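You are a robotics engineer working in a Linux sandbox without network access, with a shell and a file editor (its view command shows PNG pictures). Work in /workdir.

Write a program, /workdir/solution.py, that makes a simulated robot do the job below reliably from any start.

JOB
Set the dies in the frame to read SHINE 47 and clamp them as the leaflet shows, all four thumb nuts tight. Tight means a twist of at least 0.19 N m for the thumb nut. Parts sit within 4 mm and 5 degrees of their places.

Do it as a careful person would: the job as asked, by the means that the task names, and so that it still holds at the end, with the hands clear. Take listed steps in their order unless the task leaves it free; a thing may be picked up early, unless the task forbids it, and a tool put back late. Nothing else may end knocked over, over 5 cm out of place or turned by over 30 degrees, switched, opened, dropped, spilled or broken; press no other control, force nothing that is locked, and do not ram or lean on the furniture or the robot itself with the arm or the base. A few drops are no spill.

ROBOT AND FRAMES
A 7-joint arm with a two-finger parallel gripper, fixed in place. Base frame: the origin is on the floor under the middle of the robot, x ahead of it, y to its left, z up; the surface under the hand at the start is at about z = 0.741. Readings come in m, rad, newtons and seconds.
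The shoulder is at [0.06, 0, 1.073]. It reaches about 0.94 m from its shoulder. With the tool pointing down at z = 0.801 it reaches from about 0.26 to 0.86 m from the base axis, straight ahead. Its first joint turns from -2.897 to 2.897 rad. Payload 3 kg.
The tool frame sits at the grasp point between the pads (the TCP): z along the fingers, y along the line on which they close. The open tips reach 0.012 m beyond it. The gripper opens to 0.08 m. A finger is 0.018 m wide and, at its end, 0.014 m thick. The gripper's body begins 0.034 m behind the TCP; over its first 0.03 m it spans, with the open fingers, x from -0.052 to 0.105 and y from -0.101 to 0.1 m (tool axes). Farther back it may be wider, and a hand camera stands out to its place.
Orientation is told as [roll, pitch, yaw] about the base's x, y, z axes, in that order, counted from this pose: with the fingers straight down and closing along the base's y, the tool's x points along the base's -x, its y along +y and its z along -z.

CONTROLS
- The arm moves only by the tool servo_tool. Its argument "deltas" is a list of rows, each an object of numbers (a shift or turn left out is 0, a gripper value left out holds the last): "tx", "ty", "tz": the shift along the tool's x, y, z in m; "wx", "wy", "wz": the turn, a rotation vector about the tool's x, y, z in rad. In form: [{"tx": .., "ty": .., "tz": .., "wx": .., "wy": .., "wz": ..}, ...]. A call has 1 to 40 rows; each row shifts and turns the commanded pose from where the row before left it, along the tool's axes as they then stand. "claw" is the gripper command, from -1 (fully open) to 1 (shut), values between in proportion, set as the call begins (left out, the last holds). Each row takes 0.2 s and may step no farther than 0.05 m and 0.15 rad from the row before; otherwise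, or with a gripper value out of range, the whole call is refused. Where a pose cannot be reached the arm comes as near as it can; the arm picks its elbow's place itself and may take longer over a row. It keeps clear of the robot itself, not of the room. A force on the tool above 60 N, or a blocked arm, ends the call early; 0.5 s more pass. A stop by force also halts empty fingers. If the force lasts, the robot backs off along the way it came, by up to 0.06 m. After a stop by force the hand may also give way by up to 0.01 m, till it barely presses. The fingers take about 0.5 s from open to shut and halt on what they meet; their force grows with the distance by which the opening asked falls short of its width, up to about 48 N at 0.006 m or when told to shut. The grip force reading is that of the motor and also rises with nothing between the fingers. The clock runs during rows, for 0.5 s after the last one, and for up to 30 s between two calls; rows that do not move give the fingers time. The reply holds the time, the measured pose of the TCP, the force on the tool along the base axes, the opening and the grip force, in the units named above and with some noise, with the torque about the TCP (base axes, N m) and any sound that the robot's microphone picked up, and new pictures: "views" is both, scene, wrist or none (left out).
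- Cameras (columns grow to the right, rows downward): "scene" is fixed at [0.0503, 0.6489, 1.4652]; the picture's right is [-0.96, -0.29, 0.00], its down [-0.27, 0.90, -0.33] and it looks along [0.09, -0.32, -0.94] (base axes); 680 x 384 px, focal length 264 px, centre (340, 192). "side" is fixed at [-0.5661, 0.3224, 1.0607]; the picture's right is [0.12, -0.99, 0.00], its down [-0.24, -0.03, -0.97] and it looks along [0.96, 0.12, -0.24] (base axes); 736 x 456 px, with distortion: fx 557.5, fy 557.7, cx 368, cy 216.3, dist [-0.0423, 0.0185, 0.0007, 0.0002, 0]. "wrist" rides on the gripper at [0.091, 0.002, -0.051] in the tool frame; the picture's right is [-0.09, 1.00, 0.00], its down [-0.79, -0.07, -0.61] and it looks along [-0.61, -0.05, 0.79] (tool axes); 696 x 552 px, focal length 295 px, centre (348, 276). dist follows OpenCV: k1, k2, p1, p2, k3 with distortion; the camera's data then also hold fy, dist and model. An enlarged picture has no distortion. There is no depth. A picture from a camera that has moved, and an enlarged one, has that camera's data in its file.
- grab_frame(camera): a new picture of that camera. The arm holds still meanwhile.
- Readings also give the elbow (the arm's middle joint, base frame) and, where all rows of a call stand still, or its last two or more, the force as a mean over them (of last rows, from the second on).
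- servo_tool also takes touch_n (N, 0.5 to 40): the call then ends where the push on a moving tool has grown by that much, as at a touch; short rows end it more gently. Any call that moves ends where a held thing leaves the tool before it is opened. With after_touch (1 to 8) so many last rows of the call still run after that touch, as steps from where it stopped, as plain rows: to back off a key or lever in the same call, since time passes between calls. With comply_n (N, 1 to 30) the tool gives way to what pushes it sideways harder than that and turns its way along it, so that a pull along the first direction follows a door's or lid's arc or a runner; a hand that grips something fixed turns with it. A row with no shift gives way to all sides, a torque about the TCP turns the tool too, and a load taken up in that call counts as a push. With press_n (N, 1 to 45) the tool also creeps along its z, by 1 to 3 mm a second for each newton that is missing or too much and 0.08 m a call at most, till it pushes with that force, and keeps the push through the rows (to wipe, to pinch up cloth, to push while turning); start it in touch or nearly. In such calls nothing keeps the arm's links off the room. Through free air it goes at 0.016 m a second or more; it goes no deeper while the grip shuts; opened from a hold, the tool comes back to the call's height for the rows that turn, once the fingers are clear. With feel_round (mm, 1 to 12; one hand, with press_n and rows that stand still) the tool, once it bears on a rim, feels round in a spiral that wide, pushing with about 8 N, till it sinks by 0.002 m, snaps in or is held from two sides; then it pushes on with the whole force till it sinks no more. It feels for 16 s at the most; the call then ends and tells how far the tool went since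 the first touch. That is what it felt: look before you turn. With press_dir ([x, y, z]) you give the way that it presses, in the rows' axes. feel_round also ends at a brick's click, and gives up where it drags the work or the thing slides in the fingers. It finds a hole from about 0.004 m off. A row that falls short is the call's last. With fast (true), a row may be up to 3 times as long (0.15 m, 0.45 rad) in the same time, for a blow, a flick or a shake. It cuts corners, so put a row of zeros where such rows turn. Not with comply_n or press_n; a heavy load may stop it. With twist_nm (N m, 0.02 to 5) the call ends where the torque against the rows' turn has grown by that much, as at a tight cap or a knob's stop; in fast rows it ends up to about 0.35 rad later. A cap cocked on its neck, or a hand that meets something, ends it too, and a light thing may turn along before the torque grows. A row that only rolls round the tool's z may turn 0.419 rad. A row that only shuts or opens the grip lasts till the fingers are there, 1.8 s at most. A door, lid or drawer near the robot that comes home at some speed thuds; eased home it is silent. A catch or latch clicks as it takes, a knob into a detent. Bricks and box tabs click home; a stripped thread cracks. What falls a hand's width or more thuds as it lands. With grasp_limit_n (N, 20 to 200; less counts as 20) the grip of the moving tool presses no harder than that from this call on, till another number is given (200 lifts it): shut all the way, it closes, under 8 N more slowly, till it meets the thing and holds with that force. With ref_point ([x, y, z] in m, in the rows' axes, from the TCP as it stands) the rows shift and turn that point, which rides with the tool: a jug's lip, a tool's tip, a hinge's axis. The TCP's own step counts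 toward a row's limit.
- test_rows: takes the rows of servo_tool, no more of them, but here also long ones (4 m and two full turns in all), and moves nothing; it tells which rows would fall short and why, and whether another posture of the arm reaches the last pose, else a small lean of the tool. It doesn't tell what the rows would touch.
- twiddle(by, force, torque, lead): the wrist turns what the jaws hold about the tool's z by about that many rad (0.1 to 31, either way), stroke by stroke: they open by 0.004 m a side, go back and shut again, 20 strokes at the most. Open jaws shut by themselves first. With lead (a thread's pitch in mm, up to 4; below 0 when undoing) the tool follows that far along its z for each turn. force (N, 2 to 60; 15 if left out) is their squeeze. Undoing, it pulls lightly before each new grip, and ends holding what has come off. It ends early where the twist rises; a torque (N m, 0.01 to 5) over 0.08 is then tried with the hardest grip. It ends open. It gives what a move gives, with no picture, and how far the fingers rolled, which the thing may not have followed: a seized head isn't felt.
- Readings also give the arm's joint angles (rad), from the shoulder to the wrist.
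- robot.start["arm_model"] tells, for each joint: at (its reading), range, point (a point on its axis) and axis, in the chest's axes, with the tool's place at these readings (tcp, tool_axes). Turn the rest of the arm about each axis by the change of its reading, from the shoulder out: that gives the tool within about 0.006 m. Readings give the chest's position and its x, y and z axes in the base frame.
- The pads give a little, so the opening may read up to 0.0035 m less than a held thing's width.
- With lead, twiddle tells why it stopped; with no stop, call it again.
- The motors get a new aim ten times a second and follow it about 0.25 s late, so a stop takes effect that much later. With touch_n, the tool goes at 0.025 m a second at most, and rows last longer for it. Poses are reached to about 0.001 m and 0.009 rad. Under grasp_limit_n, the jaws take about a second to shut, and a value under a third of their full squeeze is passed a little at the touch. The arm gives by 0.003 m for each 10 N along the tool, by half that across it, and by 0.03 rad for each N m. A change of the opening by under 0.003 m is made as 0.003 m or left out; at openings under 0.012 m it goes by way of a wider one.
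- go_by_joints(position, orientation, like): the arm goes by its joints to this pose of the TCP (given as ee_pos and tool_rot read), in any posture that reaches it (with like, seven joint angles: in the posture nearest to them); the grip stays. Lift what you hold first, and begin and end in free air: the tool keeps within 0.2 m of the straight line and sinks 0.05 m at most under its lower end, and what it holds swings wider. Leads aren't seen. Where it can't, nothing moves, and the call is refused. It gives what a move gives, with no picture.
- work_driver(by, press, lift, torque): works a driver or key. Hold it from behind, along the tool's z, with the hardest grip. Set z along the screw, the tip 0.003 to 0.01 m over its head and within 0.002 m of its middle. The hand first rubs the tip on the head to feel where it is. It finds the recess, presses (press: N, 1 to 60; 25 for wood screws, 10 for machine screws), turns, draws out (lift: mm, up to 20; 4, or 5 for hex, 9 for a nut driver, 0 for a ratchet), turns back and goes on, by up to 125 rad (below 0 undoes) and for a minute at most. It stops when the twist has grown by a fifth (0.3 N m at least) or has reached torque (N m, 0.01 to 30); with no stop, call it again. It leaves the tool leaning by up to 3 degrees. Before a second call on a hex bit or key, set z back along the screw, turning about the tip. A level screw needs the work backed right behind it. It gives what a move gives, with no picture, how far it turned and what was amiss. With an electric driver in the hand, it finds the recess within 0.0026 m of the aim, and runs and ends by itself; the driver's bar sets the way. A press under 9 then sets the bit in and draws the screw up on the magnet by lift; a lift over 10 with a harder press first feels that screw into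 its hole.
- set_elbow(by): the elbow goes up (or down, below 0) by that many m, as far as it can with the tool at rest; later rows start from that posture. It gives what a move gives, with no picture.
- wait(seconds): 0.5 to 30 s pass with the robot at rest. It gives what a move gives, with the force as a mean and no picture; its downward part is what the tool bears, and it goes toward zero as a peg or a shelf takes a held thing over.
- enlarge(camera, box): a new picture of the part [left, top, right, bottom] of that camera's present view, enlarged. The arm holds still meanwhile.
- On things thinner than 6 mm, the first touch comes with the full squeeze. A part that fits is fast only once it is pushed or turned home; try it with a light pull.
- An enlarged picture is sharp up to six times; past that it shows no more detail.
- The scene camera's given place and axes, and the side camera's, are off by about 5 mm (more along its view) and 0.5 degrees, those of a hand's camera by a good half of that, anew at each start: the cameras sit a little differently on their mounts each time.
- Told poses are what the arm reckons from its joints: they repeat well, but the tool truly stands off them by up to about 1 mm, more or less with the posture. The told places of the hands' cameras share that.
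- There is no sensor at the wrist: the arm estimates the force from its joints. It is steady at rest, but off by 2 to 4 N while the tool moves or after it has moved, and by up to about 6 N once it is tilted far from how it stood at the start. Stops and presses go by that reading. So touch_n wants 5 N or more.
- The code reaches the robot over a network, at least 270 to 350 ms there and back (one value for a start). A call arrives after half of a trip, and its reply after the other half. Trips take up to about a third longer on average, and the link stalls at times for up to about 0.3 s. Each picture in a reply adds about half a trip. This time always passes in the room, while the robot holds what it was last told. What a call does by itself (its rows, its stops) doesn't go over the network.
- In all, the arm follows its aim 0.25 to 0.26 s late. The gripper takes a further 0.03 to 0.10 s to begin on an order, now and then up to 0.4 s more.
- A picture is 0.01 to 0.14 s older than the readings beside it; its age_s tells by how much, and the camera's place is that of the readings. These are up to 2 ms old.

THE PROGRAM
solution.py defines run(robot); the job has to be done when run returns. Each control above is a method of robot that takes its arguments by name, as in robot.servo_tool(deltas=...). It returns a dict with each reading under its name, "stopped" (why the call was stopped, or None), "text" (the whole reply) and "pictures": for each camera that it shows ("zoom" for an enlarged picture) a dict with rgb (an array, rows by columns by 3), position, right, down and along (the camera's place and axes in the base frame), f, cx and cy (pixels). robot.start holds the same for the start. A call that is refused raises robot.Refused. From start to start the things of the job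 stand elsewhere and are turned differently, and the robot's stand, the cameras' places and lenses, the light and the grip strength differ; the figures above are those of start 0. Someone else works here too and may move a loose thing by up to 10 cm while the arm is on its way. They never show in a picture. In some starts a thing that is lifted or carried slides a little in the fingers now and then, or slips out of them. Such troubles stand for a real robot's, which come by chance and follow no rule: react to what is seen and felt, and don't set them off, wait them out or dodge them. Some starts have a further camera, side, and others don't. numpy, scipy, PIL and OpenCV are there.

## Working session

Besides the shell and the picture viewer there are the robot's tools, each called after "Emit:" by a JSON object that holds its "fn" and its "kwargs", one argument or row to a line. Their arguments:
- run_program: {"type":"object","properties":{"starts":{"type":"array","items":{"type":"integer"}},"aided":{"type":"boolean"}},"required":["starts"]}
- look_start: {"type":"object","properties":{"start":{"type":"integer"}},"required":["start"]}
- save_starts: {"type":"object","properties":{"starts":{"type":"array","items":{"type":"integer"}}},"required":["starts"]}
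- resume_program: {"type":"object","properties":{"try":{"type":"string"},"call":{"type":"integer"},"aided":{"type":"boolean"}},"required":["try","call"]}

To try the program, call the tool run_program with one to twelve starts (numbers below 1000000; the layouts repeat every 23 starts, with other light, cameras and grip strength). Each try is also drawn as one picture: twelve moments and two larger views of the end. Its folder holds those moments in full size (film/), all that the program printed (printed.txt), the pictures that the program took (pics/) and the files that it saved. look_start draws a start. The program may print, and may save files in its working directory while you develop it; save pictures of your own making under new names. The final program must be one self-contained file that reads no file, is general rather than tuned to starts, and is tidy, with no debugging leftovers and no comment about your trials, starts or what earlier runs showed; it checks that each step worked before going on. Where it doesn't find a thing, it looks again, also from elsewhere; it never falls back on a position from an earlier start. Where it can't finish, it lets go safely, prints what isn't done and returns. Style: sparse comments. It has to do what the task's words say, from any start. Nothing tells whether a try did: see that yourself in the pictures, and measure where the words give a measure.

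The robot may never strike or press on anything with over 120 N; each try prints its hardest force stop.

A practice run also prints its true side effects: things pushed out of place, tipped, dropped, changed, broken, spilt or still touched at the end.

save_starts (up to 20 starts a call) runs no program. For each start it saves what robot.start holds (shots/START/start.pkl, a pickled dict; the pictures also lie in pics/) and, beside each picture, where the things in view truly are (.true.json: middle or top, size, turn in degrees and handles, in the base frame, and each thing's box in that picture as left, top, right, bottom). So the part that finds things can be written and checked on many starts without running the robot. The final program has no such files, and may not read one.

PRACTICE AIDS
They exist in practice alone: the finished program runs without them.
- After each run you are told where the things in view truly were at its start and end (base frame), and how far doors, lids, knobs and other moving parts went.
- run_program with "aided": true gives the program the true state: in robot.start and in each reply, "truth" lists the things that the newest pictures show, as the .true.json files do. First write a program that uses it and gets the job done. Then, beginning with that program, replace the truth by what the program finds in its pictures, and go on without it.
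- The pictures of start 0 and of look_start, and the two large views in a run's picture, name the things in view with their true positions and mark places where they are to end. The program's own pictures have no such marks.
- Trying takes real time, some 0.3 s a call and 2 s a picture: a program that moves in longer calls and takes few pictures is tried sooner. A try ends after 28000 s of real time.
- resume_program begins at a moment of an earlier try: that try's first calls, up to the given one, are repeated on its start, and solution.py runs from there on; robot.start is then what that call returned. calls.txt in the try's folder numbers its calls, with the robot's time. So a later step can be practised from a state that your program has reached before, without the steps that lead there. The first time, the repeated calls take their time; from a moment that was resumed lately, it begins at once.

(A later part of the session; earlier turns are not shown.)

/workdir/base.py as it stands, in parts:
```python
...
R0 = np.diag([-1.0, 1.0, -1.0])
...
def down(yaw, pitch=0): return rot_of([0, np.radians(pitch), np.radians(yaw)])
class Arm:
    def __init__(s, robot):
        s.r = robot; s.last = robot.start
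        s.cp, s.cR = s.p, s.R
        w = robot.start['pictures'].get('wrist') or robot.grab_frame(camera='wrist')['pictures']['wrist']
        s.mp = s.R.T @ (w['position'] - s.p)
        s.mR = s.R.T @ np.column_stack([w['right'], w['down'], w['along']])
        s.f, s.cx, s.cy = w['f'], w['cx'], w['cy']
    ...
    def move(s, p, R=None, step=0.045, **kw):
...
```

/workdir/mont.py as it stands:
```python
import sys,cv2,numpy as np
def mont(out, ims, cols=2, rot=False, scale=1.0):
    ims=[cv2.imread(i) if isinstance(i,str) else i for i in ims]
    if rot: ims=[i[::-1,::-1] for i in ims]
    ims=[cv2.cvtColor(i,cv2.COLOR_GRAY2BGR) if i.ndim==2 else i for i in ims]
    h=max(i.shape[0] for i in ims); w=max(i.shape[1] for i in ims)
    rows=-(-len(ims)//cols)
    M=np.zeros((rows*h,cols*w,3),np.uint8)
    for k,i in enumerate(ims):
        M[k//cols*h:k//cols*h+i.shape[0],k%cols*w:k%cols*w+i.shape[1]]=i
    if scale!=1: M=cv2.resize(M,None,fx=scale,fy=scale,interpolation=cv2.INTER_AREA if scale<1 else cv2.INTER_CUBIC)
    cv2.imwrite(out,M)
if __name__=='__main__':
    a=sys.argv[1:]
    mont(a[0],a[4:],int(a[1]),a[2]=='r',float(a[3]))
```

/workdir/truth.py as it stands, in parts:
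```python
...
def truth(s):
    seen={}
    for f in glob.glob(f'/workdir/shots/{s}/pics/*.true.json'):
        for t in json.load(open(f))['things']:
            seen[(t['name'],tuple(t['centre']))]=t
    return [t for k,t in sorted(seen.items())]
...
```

View /workdir/v/a.png

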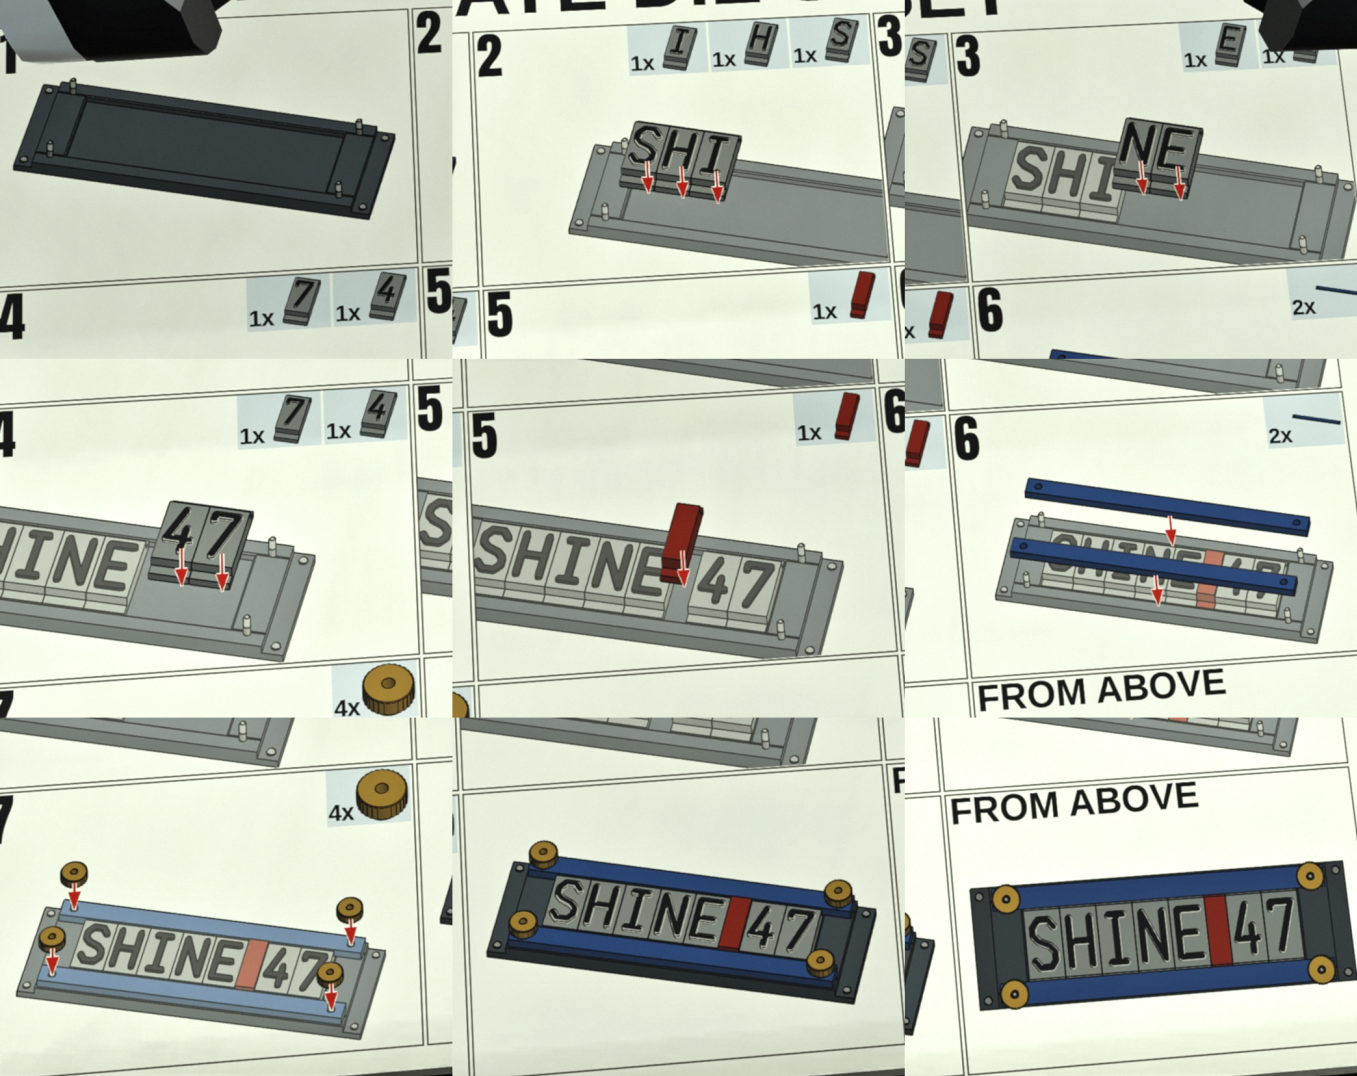

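View /workdir/v/b.png

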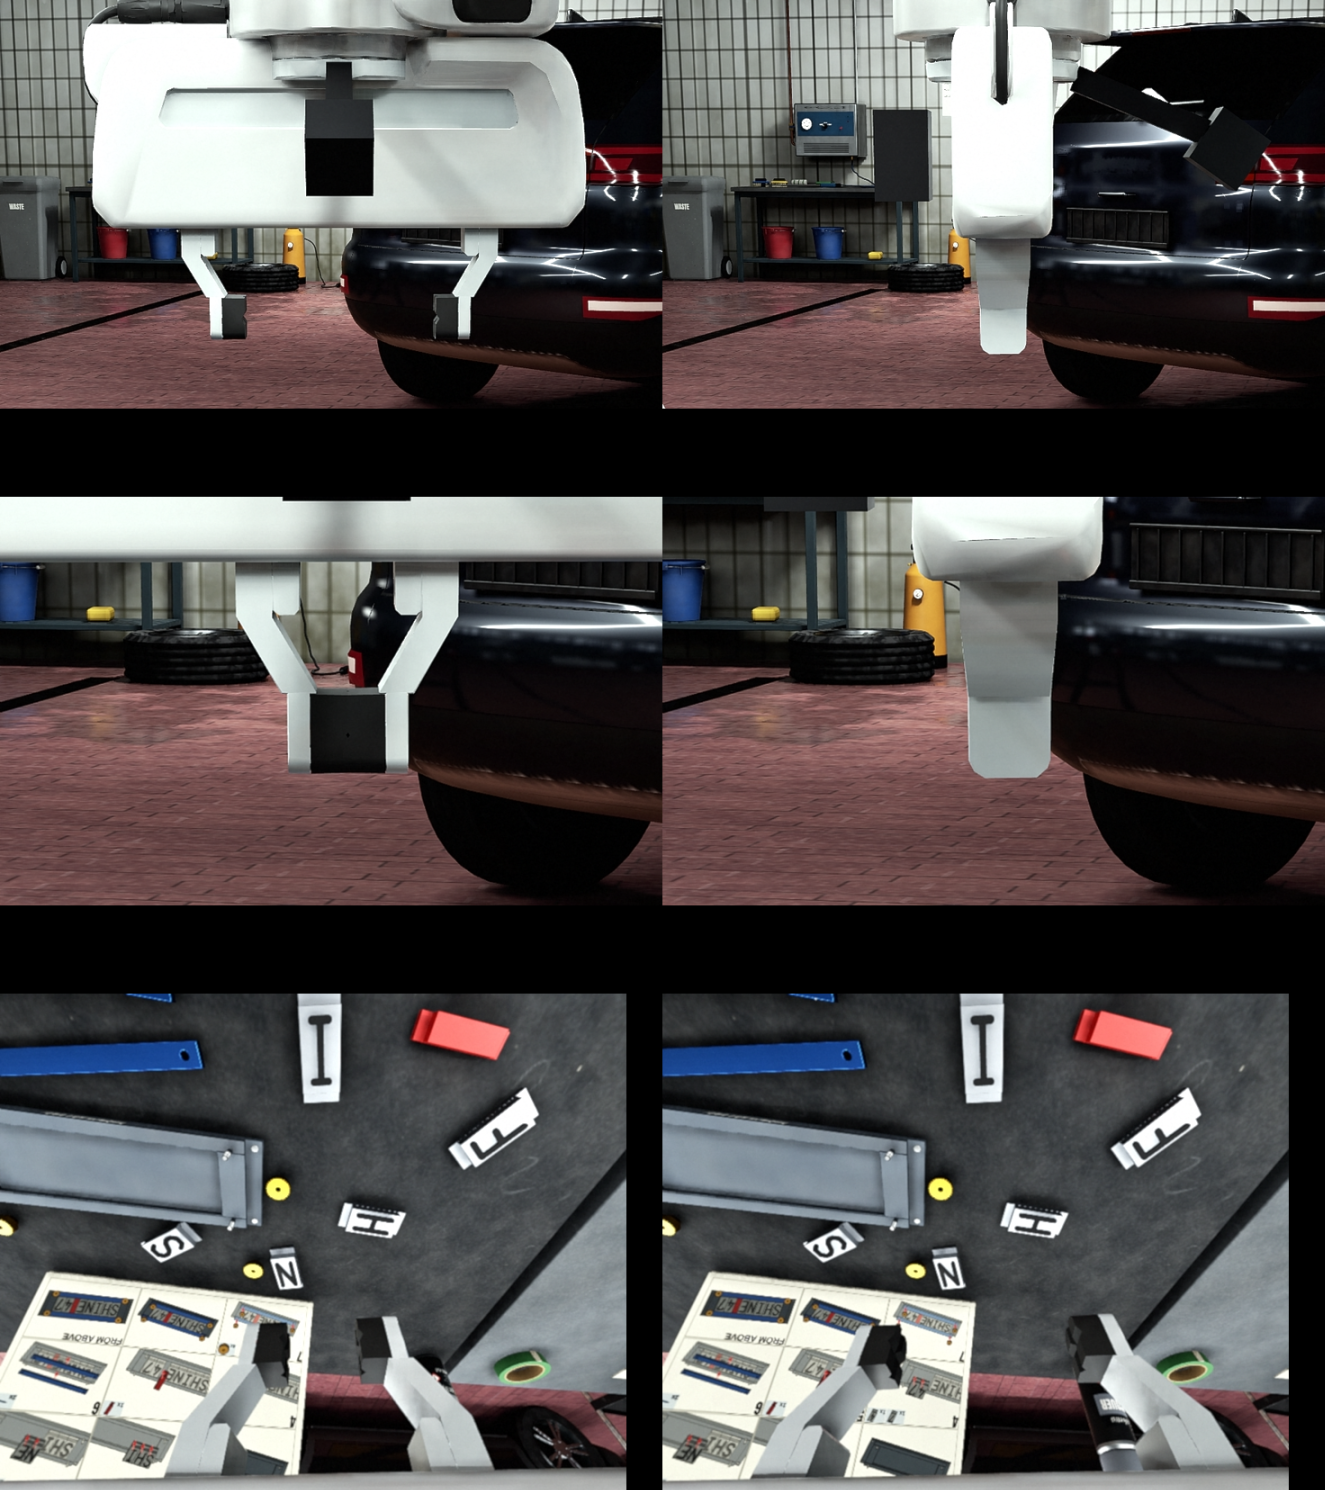

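```bash
cd /workdir
cat > dev.py <<'EOF'
import numpy as np, cv2, pickle
from scipy.spatial.transform import Rotation as Rot
from scipy.optimize import least_squares
from scipy import ndimage as ndi
from mont import mont
def rv(v): return Rot.from_rotvec(v).as_matrix()
class V:
    def __init__(s,p):
        s.rgb=p['rgb']; s.g=s.rgb.astype('f4').mean(2)
        s.R0=Rot.from_matrix(np.column_stack([p['right'],p['down'],p['along']])).as_matrix(); s.p0=np.array(p['position']); s.f=p['f']; s.c=np.array([p['cx'],p['cy']])-0.5
    def pose(s,cal): return s.p0+s.R0@cal[:3], s.R0@rv(cal[3:6])
    def proj(s,P,cal):
        p,R=s.pose(cal); q=(P-p)@R
        return s.c+s.f*(1+(cal[6] if len(cal)>6 else 0))*q[...,:2]/q[...,2:]
    def samp(s,uv,img=None):
        return cv2.remap(s.g if img is None else img,uv[...,0].astype('f4'),uv[...,1].astype('f4'),cv2.INTER_CUBIC)
    def ortho(s,c,yaw,hw,hh,res,cal):
        X,Y=np.meshgrid(np.arange(-hw,hw+res/2,res),np.arange(hh,-hh-res/2,-res))
        P=np.stack([X,Y,0*X],-1)@rv([0,0,yaw]).T+c
        return s.samp(s.proj(P,cal),s.rgb)[...,::-1].copy()
def grid(im,hw,hh,res,st=0.01):
    for x in np.arange(-round(hw/st),round(hw/st)+1):
        for y in np.arange(-round(hh/st),round(hh/st)+1):
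            cv2.circle(im,(int(round((x*st+hw)/res)),int(round((hh-y*st)/res))),2 if x%5==0 and y%5==0 else 1,(0,0,255) if x%5==0 or y%5==0 else (0,255,0),-1)
    return im
def edges(v,P,T,N,cal,reach,sign):
    u=v.proj(P,cal); t=v.proj(P+1e-4*T,cal)-u; t/=np.linalg.norm(t,axis=1)[:,None]
    n=np.stack([t[:,1],-t[:,0]],1); n*=np.sign(((v.proj(P+1e-4*N,cal)-u)*n).sum(1))[:,None]
    d=np.arange(-reach-2,reach+2.01,0.5)
    pr=sum(v.samp(u[:,None]+d[None,:,None]*n[:,None]+k*t[:,None]) for k in(-2,-1,0,1,2))/5
    g=ndi.gaussian_filter1d(pr,1.5,axis=1,order=1)*2
    g=np.where(sign[:,None]==0,abs(g),g*sign[:,None])
    k=g[:,4:-4].argmax(1)+4; i=np.arange(len(k)); a,b,c=g[i,k-1],g[i,k],g[i,k+1]
    off=d[k]+0.5*np.clip(0.5*(a-c)/np.minimum(a-2*b+c,-1e-6),-1,1)
    H,W=v.g.shape
    ok=(b>2.5)&(b>=a)&(b>=c)&(u>reach+3).all(1)&(u<np.array([W,H])-reach-3).all(1)
    return u+off[:,None]*n,n,ok
EOF
python3 -c "
from dev import *
D=pickle.load(open('runs/006_start0/geo.pkl','rb'))
cal=np.zeros(6)
ims=[grid(V(D[k]).ortho([.345,.468,.758],-0.06,.2,.07,.00025,cal),.2,.07,.00025) for k in [('F',86,23),('F',-50,10)]]
mont('v/a.png',ims,1)
"
```

```text
(no output)
```

View /workdir/v/a.png

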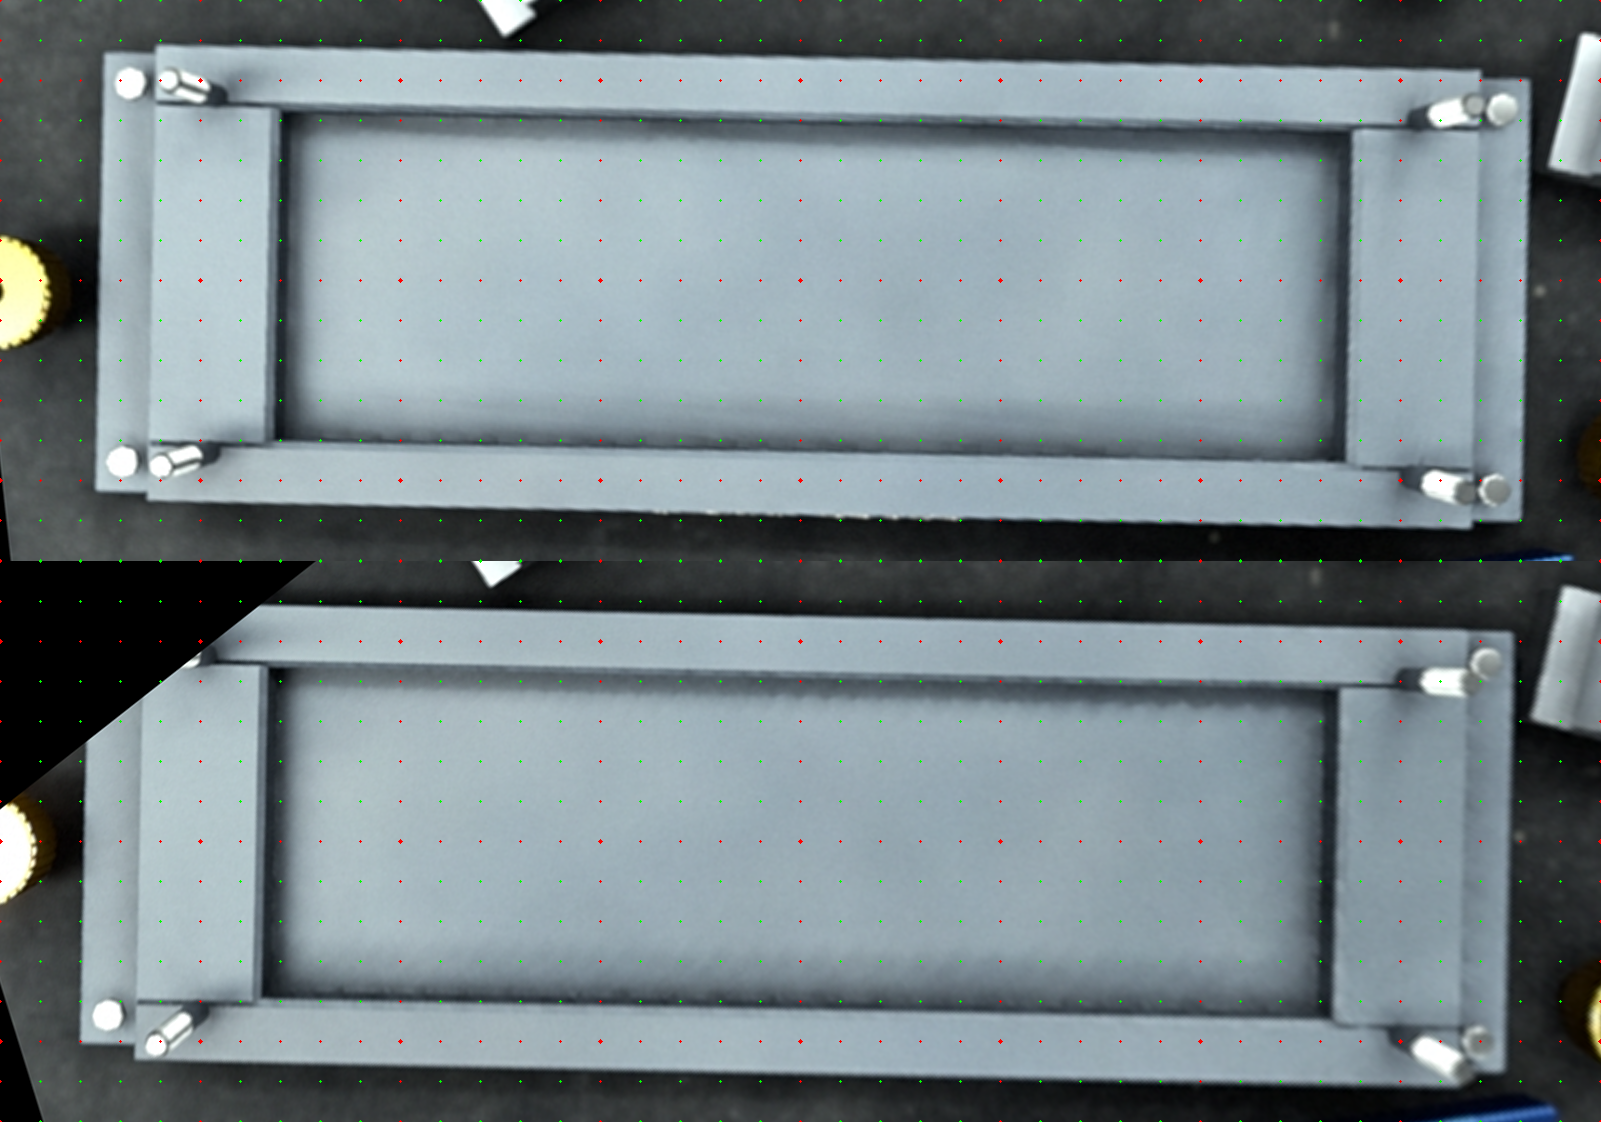

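```bash
cd /workdir; cat > geo1.py <<'EOF'
from dev import *
np.set_printoptions(suppress=True,precision=3,linewidth=200)
D=pickle.load(open('runs/006_start0/geo.pkl','rb'))
K=[k for k in D if k[0][0]=='F']; Vs=[V(D[k]) for k in K]
def seg(a,b,N,n):
    t=np.linspace(0,1,n)[:,None]; a,b=np.array(a),np.array(b)
    return a+(b-a)*t, np.tile((b-a)/np.linalg.norm(b-a),(n,1)), np.tile(N,(n,1))
def model(x):
    W,Lb,hb,Li=x[4:8]; S=[]
    for s in(-1,1):
        S.append(seg([-.14,s*W,0],[.14,s*W,0],[0,s,0],40))
        S.append(seg([s*Lb,-.04,hb],[s*Lb,.04,hb],[s,0,0],20))
        S.append(seg([s*Li,-.038,0],[s*Li,.038,0],[-s,0,0],20))
    P,T,N=[np.vstack(a) for a in zip(*S)]; R=rv([x[8],x[9],0])@rv([0,0,x[3]])
    return P@R.T+x[:3],T@R.T,N@R.T
x=np.array([.347,.4665,.757,-.081,.057,.183,-.008,.135,0,0, 0,0,0,0,0,0,0, 0])
for reach in (.005,.003,.0015,.001,.0007,.0007):
    P,T,N=model(x)
    obs=[edges(v,P,T,N,x[10:17],max(2,round(reach*v.f/.27)),-np.ones(len(P))) for v in Vs]
    def res(x,split=False):
        P,_,_=model(x)
        r=[(((v.proj(P,x[10:17])-u)*n).sum(1)+x[17]*1000)[ok] for v,(u,n,ok) in zip(Vs,obs)]
        return r if split else np.concatenate(r+[x[10:13]/.003,x[13:16]/.005,x[8:10]/1e-5*FIX,x[16:17]/1e-5*FF])
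    import sys; FIX,FF=float(sys.argv[1]),float(sys.argv[2])
    x=least_squares(res,x,loss='cauchy',f_scale=max(.3,reach*400),x_scale=1e-3).x
print(x*1000, np.median(abs(res(x))))
print([(k[0],round(float(np.median(abs(r))),2)) for k,r in zip(K,res(x,True))])
np.save('frame0.npy',x)
EOF
python3 geo1.py 0 0; python3 geo1.py 1 0;  python3 geo1.py 1 1
```

```text
[347.156 467.116 757.601 -74.772  65.04  209.636  -8.646 153.888   2.037   0.505   0.478   9.679 -34.32   -0.857   4.511  -4.561  -9.749   0.559] 0.21415662583463468
[('F', 0.23), ('FL', 0.18), ('FR', 0.22), ('F', 0.12), ('FL', 0.19), ('FR', 0.59), ('F', 0.2), ('FL', 0.29), ('FR', 0.21), ('F', 0.13), ('FL', 0.11), ('FR', 0.21), ('F', 0.2), ('FL', 0.79), ('FR', 0.19), ('F', 0.24), ('FL', 0.45), ('FR', 0.49), ('F', 0.16), ('FL', 1.0), ('FR', 0.08), ('F', 0.17), ('FL', 0.31), ('FR', 0.33)]
[346.791 467.244 758.381 -74.769  57.105 184.649  -8.43  135.164  -0.     -0.      0.384   0.828   0.155  -0.96    4.451  -4.512  -6.844   0.569] 0.21784898747152215
[('F', 0.21), ('FL', 0.18), ('FR', 0.17), ('F', 0.11), ('FL', 0.12), ('FR', 0.65), ('F', 0.34), ('FL', 0.48), ('FR', 0.68), ('F', 0.14), ('FL', 0.15), ('FR', 0.47), ('F', 0.11), ('FL', 0.4), ('FR', 0.33), ('F', 0.36), ('FL', 0.64), ('FR', 1.67), ('F', 0.13), ('FL', 0.71), ('FR', 0.08), ('F', 0.1), ('FL', 0.42), ('FR', 0.16)]
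[346.633 467.273 758.271 -77.351  55.06  178.361  -8.643 130.255  -0.     -0.      0.687  -1.732   7.982  -1.576   2.718  -2.43   -0.      0.558] 0.19126091492150576
[('F', 0.17), ('FL', 0.25), ('FR', 0.19), ('F', 0.11), ('FL', 0.09), ('FR', 0.47), ('F', 0.31), ('FL', 0.58), ('FR', 0.51), ('F', 0.13), ('FL', 0.8), ('FR', 0.23), ('F', 0.07), ('FL', 0.24), ('FR', 0.26), ('F', 0.35), ('FL', 0.75), ('FR', 0.22), ('F', 0.1), ('FL', 0.19), ('FR', 0.2), ('F', 0.12), ('FL', 0.34), ('FR', 0.25)]
```

```bash
cd /workdir; cat base.py > solution.py; cat >> solution.py <<'EOF'
def run(robot):
    a = Arm(robot); out = {}; T = {}
    def note(r):
        for t in r.get('truth', []): T[t['name'], tuple(np.round(t['centre'],2))] = t
        return r
    note(robot.start)
    for az in (-20, 5, 30, 55, 80, 105):
        e = np.array([np.cos(np.radians(az)), np.sin(np.radians(az)), 0])
        R = down(az, 15)
        r = note(a.move(np.array([0.06, 0, 1.19]) + 0.44 * e - R @ a.mp, R, views='wrist'))
        out[az, 'w'] = r['pictures']['wrist']
        for n, box in (('n', [190, 0, 506, 250]), ('f', [209, 205, 487, 426])):
            out[az, n] = note(robot.enlarge(camera='wrist', box=box))['pictures']['zoom']
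    out['T'] = list(T.values())
    pickle.dump(out, open('survey.pkl', 'wb'))
EOF
```

```text
(no output)
```

Emit:
{"fn": "run_program", "kwargs": {
  "starts": [1,2,3,4,9,10,15,19,21,22],
  "aided": true
}}

```text
start 1: the program ran to its end; ended at 23 s after 18 calls; force stops 0; side effects: none; picture: runs/008_start1/film.png
truly, at the start (base frame, m): letter s die middle [0.659, 0.596, 0.754], turned 62.0 degrees; letter h die middle [0.223, 0.516, 0.754], turned 162.0 degrees; letter i die middle [0.09, 0.706, 0.754], turned -79.0 degrees; letter n die middle [0.681, 0.488, 0.754], turned -8.0 degrees; letter e die middle [0.764, 0.53, 0.754], turned 98.0 degrees; die spacer middle [0.13, 0.451, 0.754], turned 36.0 degrees; figure four die middle [0.508, 0.347, 0.754], turned 98.0 degrees; figure seven die middle [0.107, 0.626, 0.754], turned -62.0 degrees; clamp bar middle [0.225, 0.338, 0.748], turned -170.0 degrees; clamp bar middle [0.454, 0.438, 0.748], turned -1.0 degrees; thumb nut middle [0.321, 0.613, 0.752], turned -67.0 degrees; thumb nut middle [0.183, 0.44, 0.752], turned 72.0 degrees; thumb nut middle [0.367, 0.589, 0.752], turned 164.0 degrees; thumb nut middle [0.515, 0.65, 0.752], turned -154.0 degrees; letter f die middle [0.005, 0.471, 0.754], turned 57.0 degrees
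truly, at the end (base frame, m): letter s die middle [0.659, 0.596, 0.754], turned 62.0 degrees; letter h die middle [0.223, 0.516, 0.754], turned 162.0 degrees; letter i die middle [0.09, 0.706, 0.754], turned -79.0 degrees; letter n die middle [0.681, 0.488, 0.754], turned -8.0 degrees; letter e die middle [0.764, 0.53, 0.754], turned 98.0 degrees; die spacer middle [0.13, 0.451, 0.754], turned 36.0 degrees; figure four die middle [0.508, 0.347, 0.754], turned 98.0 degrees; figure seven die middle [0.107, 0.626, 0.754], turned -62.0 degrees; clamp bar middle [0.225, 0.338, 0.748], turned -170.0 degrees; clamp bar middle [0.454, 0.438, 0.748], turned -1.0 degrees; thumb nut middle [0.321, 0.613, 0.752], turned -67.0 degrees; thumb nut middle [0.183, 0.44, 0.752], turned 72.0 degrees; thumb nut middle [0.367, 0.589, 0.752], turned 164.0 degrees; thumb nut middle [0.515, 0.65, 0.752], turned -154.0 degrees; letter f die middle [0.005, 0.471, 0.754], turned 57.0 degrees

start 2: the program ran to its end; ended at 22 s after 18 calls; force stops 0; side effects: none; picture: runs/008_start2/film.png
truly, at the start (base frame, m): letter s die middle [0.264, 0.268, 0.747], turned -40.0 degrees; letter h die middle [0.89, -0.152, 0.747], turned 161.0 degrees; letter i die middle [0.51, 0.506, 0.747], turned 73.0 degrees; letter n die middle [0.428, 0.393, 0.747], turned -104.0 degrees; letter e die middle [0.587, -0.078, 0.747], turned -51.0 degrees; die spacer middle [0.665, 0.246, 0.747], turned -16.0 degrees; figure four die middle [0.836, -0.008, 0.747], turned -59.0 degrees; figure seven die middle [0.751, -0.055, 0.747], turned -53.0 degrees; clamp bar middle [0.455, 0.083, 0.742], turned -49.0 degrees; clamp bar middle [0.489, 0.133, 0.742], turned -46.0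 degrees; thumb nut middle [0.522, 0.386, 0.745], turned -48.0 degrees; thumb nut middle [0.853, 0.086, 0.745], turned 11.0 degrees; thumb nut middle [0.52, -0.077, 0.745], turned -169.0 degrees; thumb nut middle [0.74, 0.135, 0.745], turned -90.0 degrees; figure one die middle [0.8, -0.161, 0.747], turned -13.0 degrees
truly, at the end (base frame, m): letter s die middle [0.264, 0.268, 0.747], turned -40.0 degrees; letter h die middle [0.89, -0.152, 0.747], turned 161.0 degrees; letter i die middle [0.51, 0.506, 0.747], turned 73.0 degrees; letter n die middle [0.428, 0.393, 0.747], turned -104.0 degrees; letter e die middle [0.587, -0.078, 0.747], turned -51.0 degrees; die spacer middle [0.665, 0.246, 0.747], turned -16.0 degrees; figure four die middle [0.836, -0.008, 0.747], turned -59.0 degrees; figure seven die middle [0.751, -0.055, 0.747], turned -53.0 degrees; clamp bar middle [0.455, 0.083, 0.742], turned -49.0 degrees; clamp bar middle [0.489, 0.133, 0.742], turned -46.0 degrees; thumb nut middle [0.522, 0.386, 0.745], turned -48.0 degrees; thumb nut middle [0.853, 0.086, 0.745], turned 11.0 degrees; thumb nut middle [0.52, -0.077, 0.745], turned -169.0 degrees; thumb nut middle [0.74, 0.135, 0.745], turned -90.0 degrees

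start 3: the program ran to its end; ended at 24 s after 18 calls; force stops 0; side effects: none; picture: runs/008_start3/film.png
truly, at the start (base frame, m): letter s die middle [0.126, 0.528, 0.753], turned 160.0 degrees; letter h die middle [0.402, 0.611, 0.753], turned -39.0 degrees; letter i die middle [0.236, 0.586, 0.753], turned 134.0 degrees; letter n die middle [0.336, 0.749, 0.753], turned 97.0 degrees; letter e die middle [0.537, 0.182, 0.753], turned 130.0 degrees; die spacer middle [0.516, 0.039, 0.753], turned 122.0 degrees; figure four die middle [0.755, 0.183, 0.753], turned -73.0 degrees; figure seven die middle [0.642, 0.173, 0.753], turned -34.0 degrees; clamp bar middle [0.392, 0.179, 0.747], turned 117.0 degrees; clamp bar middle [0.319, 0.398, 0.747], turned -61.0 degrees; thumb nut middle [0.426, 0.523, 0.751], turned -34.0 degrees; thumb nut middle [0.632, 0.356, 0.751], turned -77.0 degrees; thumb nut middle [0.498, 0.519, 0.751], turned 15.0 degrees; thumb nut middle [0.469, 0.481, 0.751], turned -35.0 degrees; letter f die middle [0.124, 0.683, 0.753], turned -49.0 degrees
truly, at the end (base frame, m): letter s die middle [0.126, 0.528, 0.753], turned 160.0 degrees; letter h die middle [0.402, 0.611, 0.753], turned -39.0 degrees; letter i die middle [0.236, 0.586, 0.753], turned 134.0 degrees; letter n die middle [0.336, 0.749, 0.753], turned 97.0 degrees; letter e die middle [0.537, 0.182, 0.753], turned 130.0 degrees; die spacer middle [0.516, 0.039, 0.753], turned 122.0 degrees; figure four die middle [0.755, 0.183, 0.753], turned -73.0 degrees; figure seven die middle [0.642, 0.173, 0.753], turned -34.0 degrees; clamp bar middle [0.392, 0.179, 0.747], turned 117.0 degrees; clamp bar middle [0.319, 0.398, 0.747], turned -61.0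 degrees; thumb nut middle [0.426, 0.523, 0.751], turned -34.0 degrees; thumb nut middle [0.632, 0.356, 0.751], turned -77.0 degrees; thumb nut middle [0.498, 0.519, 0.751], turned 15.0 degrees; thumb nut middle [0.469, 0.481, 0.751], turned -35.0 degrees

start 4: the program ran to its end; ended at 22 s after 18 calls; force stops 0; side effects: none; picture: runs/008_start4/film.png
truly, at the start (base frame, m): letter s die middle [0.556, 0.119, 0.753], turned 117.0 degrees; letter h die middle [0.36, 0.625, 0.753], turned -112.0 degrees; letter i die middle [0.238, 0.725, 0.753], turned -92.0 degrees; letter n die middle [0.727, 0.185, 0.753], turned -146.0 degrees; letter e die middle [0.443, 0.073, 0.753], turned -3.0 degrees; die spacer middle [0.274, 0.594, 0.753], turned -106.0 degrees; figure four die middle [0.775, 0.27, 0.753], turned 15.0 degrees; figure seven die middle [0.218, 0.525, 0.753], turned 30.0 degrees; clamp bar middle [0.29, 0.259, 0.747], turned -39.0 degrees; clamp bar middle [0.283, 0.355, 0.747], turned -43.0 degrees; thumb nut middle [0.553, 0.453, 0.75], turned 44.0 degrees; thumb nut middle [0.569, 0.324, 0.75], turned -3.0 degrees; thumb nut middle [0.183, 0.654, 0.75], turned 50.0 degrees; thumb nut middle [0.52, 0.162, 0.75], turned -56.0 degrees; figure one die middle [0.662, 0.056, 0.753], turned -3.0 degrees
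truly, at the end (base frame, m): letter s die middle [0.556, 0.119, 0.753], turned 117.0 degrees; letter h die middle [0.36, 0.625, 0.753], turned -112.0 degrees; letter i die middle [0.238, 0.725, 0.753], turned -92.0 degrees; letter n die middle [0.727, 0.185, 0.753], turned -146.0 degrees; letter e die middle [0.443, 0.073, 0.753], turned -3.0 degrees; die spacer middle [0.274, 0.594, 0.753], turned -106.0 degrees; figure four die middle [0.775, 0.27, 0.753], turned 15.0 degrees; figure seven die middle [0.218, 0.525, 0.753], turned 30.0 degrees; clamp bar middle [0.29, 0.259, 0.747], turned -39.0 degrees; clamp bar middle [0.283, 0.355, 0.747], turned -43.0 degrees; thumb nut middle [0.553, 0.453, 0.75], turned 44.0 degrees; thumb nut middle [0.569, 0.324, 0.75], turned -3.0 degrees; thumb nut middle [0.183, 0.654, 0.75], turned 50.0 degrees; thumb nut middle [0.52, 0.162, 0.75], turned -56.0 degrees; letter f die middle [0.094, 0.584, 0.753], turned -72.0 degrees

start 9: the program ran to its end; ended at 24 s after 18 calls; force stops 0; side effects: none; picture: runs/008_start9/film.png
truly, at the start (base frame, m): letter s die middle [0.456, 0.766, 0.745], turned -62.0 degrees; letter h die middle [0.573, 0.098, 0.745], turned 53.0 degrees; letter i die middle [0.635, 0.205, 0.745], turned -50.0 degrees; letter n die middle [0.793, 0.295, 0.745], turned 48.0 degrees; letter e die middle [0.492, 0.568, 0.745], turned 30.0 degrees; die spacer middle [0.513, 0.204, 0.745], turned -138.0 degrees; figure four die middle [0.627, 0.496, 0.745], turned -24.0 degrees; figure seven die middle [0.315, 0.577, 0.745], turned 147.0 degrees; clamp bar middle [0.353, 0.371, 0.739], turned -41.0 degrees; clamp bar middle [0.458, 0.359, 0.739], turned -44.0 degrees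; thumb nut middle [0.662, 0.459, 0.743], turned 175.0 degrees; thumb nut middle [0.507, 0.64, 0.743], turned 146.0 degrees; thumb nut middle [0.694, 0.373, 0.743], turned 130.0 degrees; thumb nut middle [0.657, 0.308, 0.743], turned -48.0 degrees; letter f die middle [0.213, 0.596, 0.745], turned -43.0 degrees
truly, at the end (base frame, m): letter s die middle [0.456, 0.766, 0.745], turned -62.0 degrees; letter h die middle [0.573, 0.098, 0.745], turned 53.0 degrees; letter i die middle [0.635, 0.205, 0.745], turned -50.0 degrees; letter n die middle [0.793, 0.295, 0.745], turned 48.0 degrees; letter e die middle [0.492, 0.568, 0.745], turned 30.0 degrees; die spacer middle [0.513, 0.204, 0.745], turned -138.0 degrees; figure four die middle [0.627, 0.496, 0.745], turned -24.0 degrees; figure seven die middle [0.315, 0.577, 0.745], turned 147.0 degrees; clamp bar middle [0.353, 0.371, 0.739], turned -41.0 degrees; clamp bar middle [0.458, 0.359, 0.739], turned -44.0 degrees; thumb nut middle [0.662, 0.459, 0.743], turned 175.0 degrees; thumb nut middle [0.507, 0.64, 0.743], turned 146.0 degrees; thumb nut middle [0.694, 0.373, 0.743], turned 130.0 degrees; thumb nut middle [0.657, 0.308, 0.743], turned -48.0 degrees

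start 10: the program ran to its end; ended at 23 s after 18 calls; force stops 0; side effects: none; picture: runs/008_start10/film.png
truly, at the start (base frame, m): letter s die middle [0.57, 0.344, 0.747], turned -81.0 degrees; letter h die middle [-0.036, 0.553, 0.747], turned 5.0 degrees; letter i die middle [0.658, 0.63, 0.747], turned -17.0 degrees; letter n die middle [0.55, 0.668, 0.747], turned -40.0 degrees; letter e die middle [0.145, 0.578, 0.747], turned 108.0 degrees; die spacer middle [0.087, 0.381, 0.747], turned 16.0 degrees; figure four die middle [0.595, 0.429, 0.747], turned -14.0 degrees; figure seven die middle [0.014, 0.337, 0.747], turned -37.0 degrees; clamp bar middle [0.312, 0.326, 0.741], turned 8.0 degrees; clamp bar middle [0.315, 0.384, 0.741], turned 11.0 degrees; thumb nut middle [0.306, 0.651, 0.745], turned -71.0 degrees; thumb nut middle [0.056, 0.463, 0.745], turned 54.0 degrees; thumb nut middle [0.502, 0.517, 0.745], turned 111.0 degrees; thumb nut middle [0.517, 0.416, 0.745], turned 146.0 degrees; figure one die middle [0.723, 0.417, 0.747], turned -18.0 degrees
truly, at the end (base frame, m): letter s die middle [0.57, 0.344, 0.747], turned -81.0 degrees; letter h die middle [-0.036, 0.553, 0.747], turned 5.0 degrees; letter i die middle [0.658, 0.63, 0.747], turned -17.0 degrees; letter n die middle [0.55, 0.668, 0.747], turned -40.0 degrees; letter e die middle [0.145, 0.578, 0.747], turned 108.0 degrees; die spacer middle [0.087, 0.381, 0.747], turned 16.0 degrees; figure four die middle [0.595, 0.429, 0.747], turned -14.0 degrees; figure seven die middle [0.014, 0.337, 0.747], turned -37.0 degrees; clamp bar middle [0.312, 0.326, 0.741], turned 8.0 degrees; clamp bar middle [0.315, 0.384, 0.741], turned 11.0 degrees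; thumb nut middle [0.306, 0.651, 0.745], turned -71.0 degrees; thumb nut middle [0.056, 0.463, 0.745], turned 54.0 degrees; thumb nut middle [0.502, 0.517, 0.745], turned 111.0 degrees; thumb nut middle [0.517, 0.416, 0.745], turned 146.0 degrees; letter f die middle [-0.047, 0.405, 0.747], turned -12.0 degrees

start 15: the program ran to its end; ended at 22 s after 18 calls; force stops 0; side effects: none; picture: runs/008_start15/film.png
truly, at the start (base frame, m): letter s die middle [0.778, -0.03, 0.745], turned 92.0 degrees; letter h die middle [0.617, 0.296, 0.745], turned 140.0 degrees; letter i die middle [0.408, 0.34, 0.745], turned 131.0 degrees; letter n die middle [0.766, 0.156, 0.745], turned 94.0 degrees; letter e die middle [0.891, 0.004, 0.745], turned -68.0 degrees; die spacer middle [0.678, -0.13, 0.745], turned 100.0 degrees; figure four die middle [0.405, 0.438, 0.745], turned 128.0 degrees; figure seven die middle [0.252, 0.278, 0.745], turned 6.0 degrees; clamp bar middle [0.445, 0.039, 0.74], turned 135.0 degrees; clamp bar middle [0.52, 0.09, 0.74], turned -40.0 degrees; thumb nut middle [0.353, 0.297, 0.743], turned 27.0 degrees; thumb nut middle [0.555, 0.391, 0.743], turned 128.0 degrees; thumb nut middle [0.811, 0.09, 0.743], turned 28.0 degrees; thumb nut middle [0.734, 0.199, 0.743], turned -37.0 degrees; letter f die middle [0.227, 0.354, 0.745], turned -76.0 degrees; aerosol can middle [0.475, 0.723, 0.838], turned -84.0 degrees
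truly, at the end (base frame, m): letter s die middle [0.778, -0.03, 0.745], turned 92.0 degrees; letter h die middle [0.617, 0.296, 0.745], turned 140.0 degrees; letter i die middle [0.408, 0.34, 0.745], turned 131.0 degrees; letter n die middle [0.766, 0.156, 0.745], turned 94.0 degrees; letter e die middle [0.891, 0.004, 0.745], turned -68.0 degrees; die spacer middle [0.678, -0.13, 0.745], turned 100.0 degrees; figure four die middle [0.405, 0.438, 0.745], turned 128.0 degrees; figure seven die middle [0.252, 0.278, 0.745], turned 6.0 degrees; clamp bar middle [0.445, 0.039, 0.74], turned 135.0 degrees; clamp bar middle [0.52, 0.09, 0.74], turned -40.0 degrees; thumb nut middle [0.353, 0.297, 0.743], turned 27.0 degrees; thumb nut middle [0.555, 0.391, 0.743], turned 128.0 degrees; thumb nut middle [0.811, 0.09, 0.743], turned 28.0 degrees; thumb nut middle [0.734, 0.199, 0.743], turned -37.0 degrees

start 19: the program ran to its end; ended at 21 s after 18 calls; force stops 0; side effects: none; picture: runs/008_start19/film.png
truly, at the start (base frame, m): letter s die middle [0.618, 0.456, 0.76], turned -34.0 degrees; letter h die middle [0.301, 0.788, 0.76], turned -96.0 degrees; letter i die middle [0.599, 0.558, 0.76], turned -31.0 degrees; letter n die middle [0.201, 0.64, 0.76], turned 124.0 degrees; letter e die middle [0.712, 0.526, 0.76], turned 139.0 degrees; die spacer middle [0.135, 0.605, 0.76], turned -174.0 degrees; figure four die middle [0.203, 0.721, 0.76], turned -41.0 degrees; figure seven die middle [0.582, 0.267, 0.76], turned 152.0 degrees; clamp bar middle [0.373, 0.377, 0.755], turned 132.0 degrees; clamp bar middle [0.384, 0.453, 0.755], turned -40.0 degrees; thumb nut middle [0.448, 0.657, 0.758], turned -143.0 degrees; thumb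 nut middle [0.409, 0.764, 0.758], turned 174.0 degrees; thumb nut middle [0.698, 0.33, 0.758], turned -11.0 degrees; thumb nut middle [0.567, 0.654, 0.758], turned 96.0 degrees; figure one die middle [0.722, 0.242, 0.76], turned -62.0 degrees
truly, at the end (base frame, m): letter s die middle [0.618, 0.456, 0.76], turned -34.0 degrees; letter h die middle [0.301, 0.788, 0.76], turned -96.0 degrees; letter i die middle [0.599, 0.558, 0.76], turned -31.0 degrees; letter n die middle [0.201, 0.64, 0.76], turned 124.0 degrees; letter e die middle [0.712, 0.526, 0.76], turned 139.0 degrees; die spacer middle [0.135, 0.605, 0.76], turned -174.0 degrees; figure four die middle [0.203, 0.721, 0.76], turned -41.0 degrees; figure seven die middle [0.582, 0.267, 0.76], turned 152.0 degrees; clamp bar middle [0.373, 0.377, 0.755], turned 132.0 degrees; clamp bar middle [0.384, 0.453, 0.755], turned -40.0 degrees; thumb nut middle [0.448, 0.657, 0.758], turned -143.0 degrees; thumb nut middle [0.409, 0.764, 0.758], turned 174.0 degrees; thumb nut middle [0.698, 0.33, 0.758], turned -11.0 degrees; thumb nut middle [0.567, 0.654, 0.758], turned 96.0 degrees; letter f die middle [0.052, 0.735, 0.76], turned -5.0 degrees

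start 21: the program ran to its end; ended at 21 s after 18 calls; force stops 0; side effects: none; picture: runs/008_start21/film.png
truly, at the start (base frame, m): letter s die middle [0.223, 0.782, 0.741], turned 105.0 degrees; letter h die middle [0.139, 0.67, 0.741], turned 106.0 degrees; letter i die middle [0.103, 0.539, 0.741], turned 63.0 degrees; letter n die middle [0.562, 0.243, 0.741], turned -136.0 degrees; letter e die middle [0.464, 0.205, 0.741], turned -22.0 degrees; die spacer middle [0.718, 0.442, 0.741], turned 141.0 degrees; figure four die middle [-0.013, 0.536, 0.741], turned 44.0 degrees; figure seven die middle [0.725, 0.27, 0.741], turned -67.0 degrees; clamp bar middle [0.227, 0.322, 0.735], turned 139.0 degrees; clamp bar middle [0.327, 0.361, 0.735], turned -48.0 degrees; thumb nut middle [0.495, 0.458, 0.739], turned -132.0 degrees; thumb nut middle [0.461, 0.53, 0.739], turned -41.0 degrees; thumb nut middle [0.307, 0.608, 0.739], turned 1.0 degrees; thumb nut middle [0.491, 0.138, 0.739], turned -130.0 degrees; figure one die middle [0.603, 0.127, 0.741], turned -23.0 degrees
truly, at the end (base frame, m): letter s die middle [0.223, 0.782, 0.741], turned 105.0 degrees; letter h die middle [0.139, 0.67, 0.741], turned 106.0 degrees; letter i die middle [0.103, 0.539, 0.741], turned 63.0 degrees; letter n die middle [0.562, 0.243, 0.741], turned -136.0 degrees; letter e die middle [0.464, 0.205, 0.741], turned -22.0 degrees; die spacer middle [0.718, 0.442, 0.741], turned 141.0 degrees; figure four die middle [-0.013, 0.536, 0.741], turned 44.0 degrees; figure seven die middle [0.725, 0.27, 0.741], turned -67.0 degrees; clamp bar middle [0.227, 0.322, 0.735], turned 139.0 degrees; clamp bar middle [0.327, 0.361, 0.735], turned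 -48.0 degrees; thumb nut middle [0.495, 0.458, 0.739], turned -132.0 degrees; thumb nut middle [0.461, 0.53, 0.739], turned -41.0 degrees; thumb nut middle [0.307, 0.608, 0.739], turned 1.0 degrees; thumb nut middle [0.491, 0.138, 0.739], turned -130.0 degrees; letter f die middle [-0.001, 0.642, 0.741], turned 15.0 degrees

start 22: the program ran to its end; ended at 20 s after 18 calls; force stops 0; side effects: none; picture: runs/008_start22/film.png
truly, at the start (base frame, m): letter s die middle [0.5, 0.228, 0.76], turned -11.0 degrees; letter h die middle [0.576, 0.228, 0.76], turned -26.0 degrees; letter i die middle [0.247, 0.608, 0.76], turned -44.0 degrees; letter n die middle [0.821, 0.277, 0.76], turned -166.0 degrees; letter e die middle [0.325, 0.841, 0.76], turned 167.0 degrees; die spacer middle [0.675, 0.365, 0.76], turned -5.0 degrees; figure four die middle [0.379, 0.737, 0.76], turned 147.0 degrees; figure seven die middle [0.213, 0.784, 0.76], turned 21.0 degrees; clamp bar middle [0.347, 0.403, 0.754], turned -57.0 degrees; clamp bar middle [0.206, 0.474, 0.754], turned 129.0 degrees; thumb nut middle [0.651, 0.507, 0.758], turned 3.0 degrees; thumb nut middle [0.578, 0.546, 0.758], turned 35.0 degrees; thumb nut middle [0.693, 0.442, 0.758], turned 154.0 degrees; thumb nut middle [0.373, 0.449, 0.758], turned 83.0 degrees; figure one die middle [0.635, 0.144, 0.76], turned -27.0 degrees
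truly, at the end (base frame, m): letter s die middle [0.5, 0.228, 0.76], turned -11.0 degrees; letter h die middle [0.576, 0.228, 0.76], turned -26.0 degrees; letter i die middle [0.247, 0.608, 0.76], turned -44.0 degrees; letter n die middle [0.821, 0.277, 0.76], turned -166.0 degrees; letter e die middle [0.325, 0.841, 0.76], turned 167.0 degrees; die spacer middle [0.675, 0.365, 0.76], turned -5.0 degrees; figure four die middle [0.379, 0.737, 0.76], turned 147.0 degrees; figure seven die middle [0.213, 0.784, 0.76], turned 21.0 degrees; clamp bar middle [0.347, 0.403, 0.754], turned -57.0 degrees; clamp bar middle [0.206, 0.474, 0.754], turned 129.0 degrees; thumb nut middle [0.651, 0.507, 0.758], turned 3.0 degrees; thumb nut middle [0.578, 0.546, 0.758], turned 35.0 degrees; thumb nut middle [0.693, 0.442, 0.758], turned 154.0 degrees; thumb nut middle [0.373, 0.449, 0.758], turned 83.0 degrees
```

```bash
cd /workdir
python3 -c "
from dev import *
import glob
ims=[]
for s,az in ((1,55),(2,30),(4,80),(15,55),(19,55),(22,80)):
    D=pickle.load(open(f'runs/008_start{s}/survey.pkl','rb'))
    ims+=[D[az,k]['rgb'][...,::-1] for k in 'wf']
mont('v/a.png',ims,4,True,0.7)
for f in sorted(glob.glob('runs/008*/survey.pkl')):
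    T=pickle.load(open(f,'rb'))['T']
    parts=[t for t in T if 'die' in t['name'] or t['name'] in('thumb nut',)]
    o=[]
    for t in T:
        if t not in parts and t['name']!='clamp bar':
            o.append((t['name'],t['centre'],t['size'],t['yaw'],round(min(np.hypot(*(np.array(t['centre'])-p['centre'])[:2]) for p in parts),3).item()))
    print(f[9:17],o)
"
```

```text
start1/s []
start10/ [('leaflet', [0.269, 0.804, 0.862], [0.398, 0.183, 0.252], -1.0, 0.157)]
start15/ [('aerosol can', [0.475, 0.723, 0.838], [0.065, 0.065, 0.206], -84.0, 0.293), ('leaflet', [0.818, 0.373, 0.868], [0.421, 0.193, 0.266], -46.0, 0.193)]
start19/ []
start2/s [('leaflet', [0.836, 0.318, 0.866], [0.408, 0.187, 0.258], -47.0, 0.186)]
start21/ [('leaflet', [0.533, 0.7, 0.86], [0.409, 0.188, 0.259], -34.0, 0.185)]
start22/ []
start3/s []
start4/s [('leaflet', [0.594, 0.646, 0.874], [0.418, 0.192, 0.264], -41.0, 0.197)]
start9/s []
```

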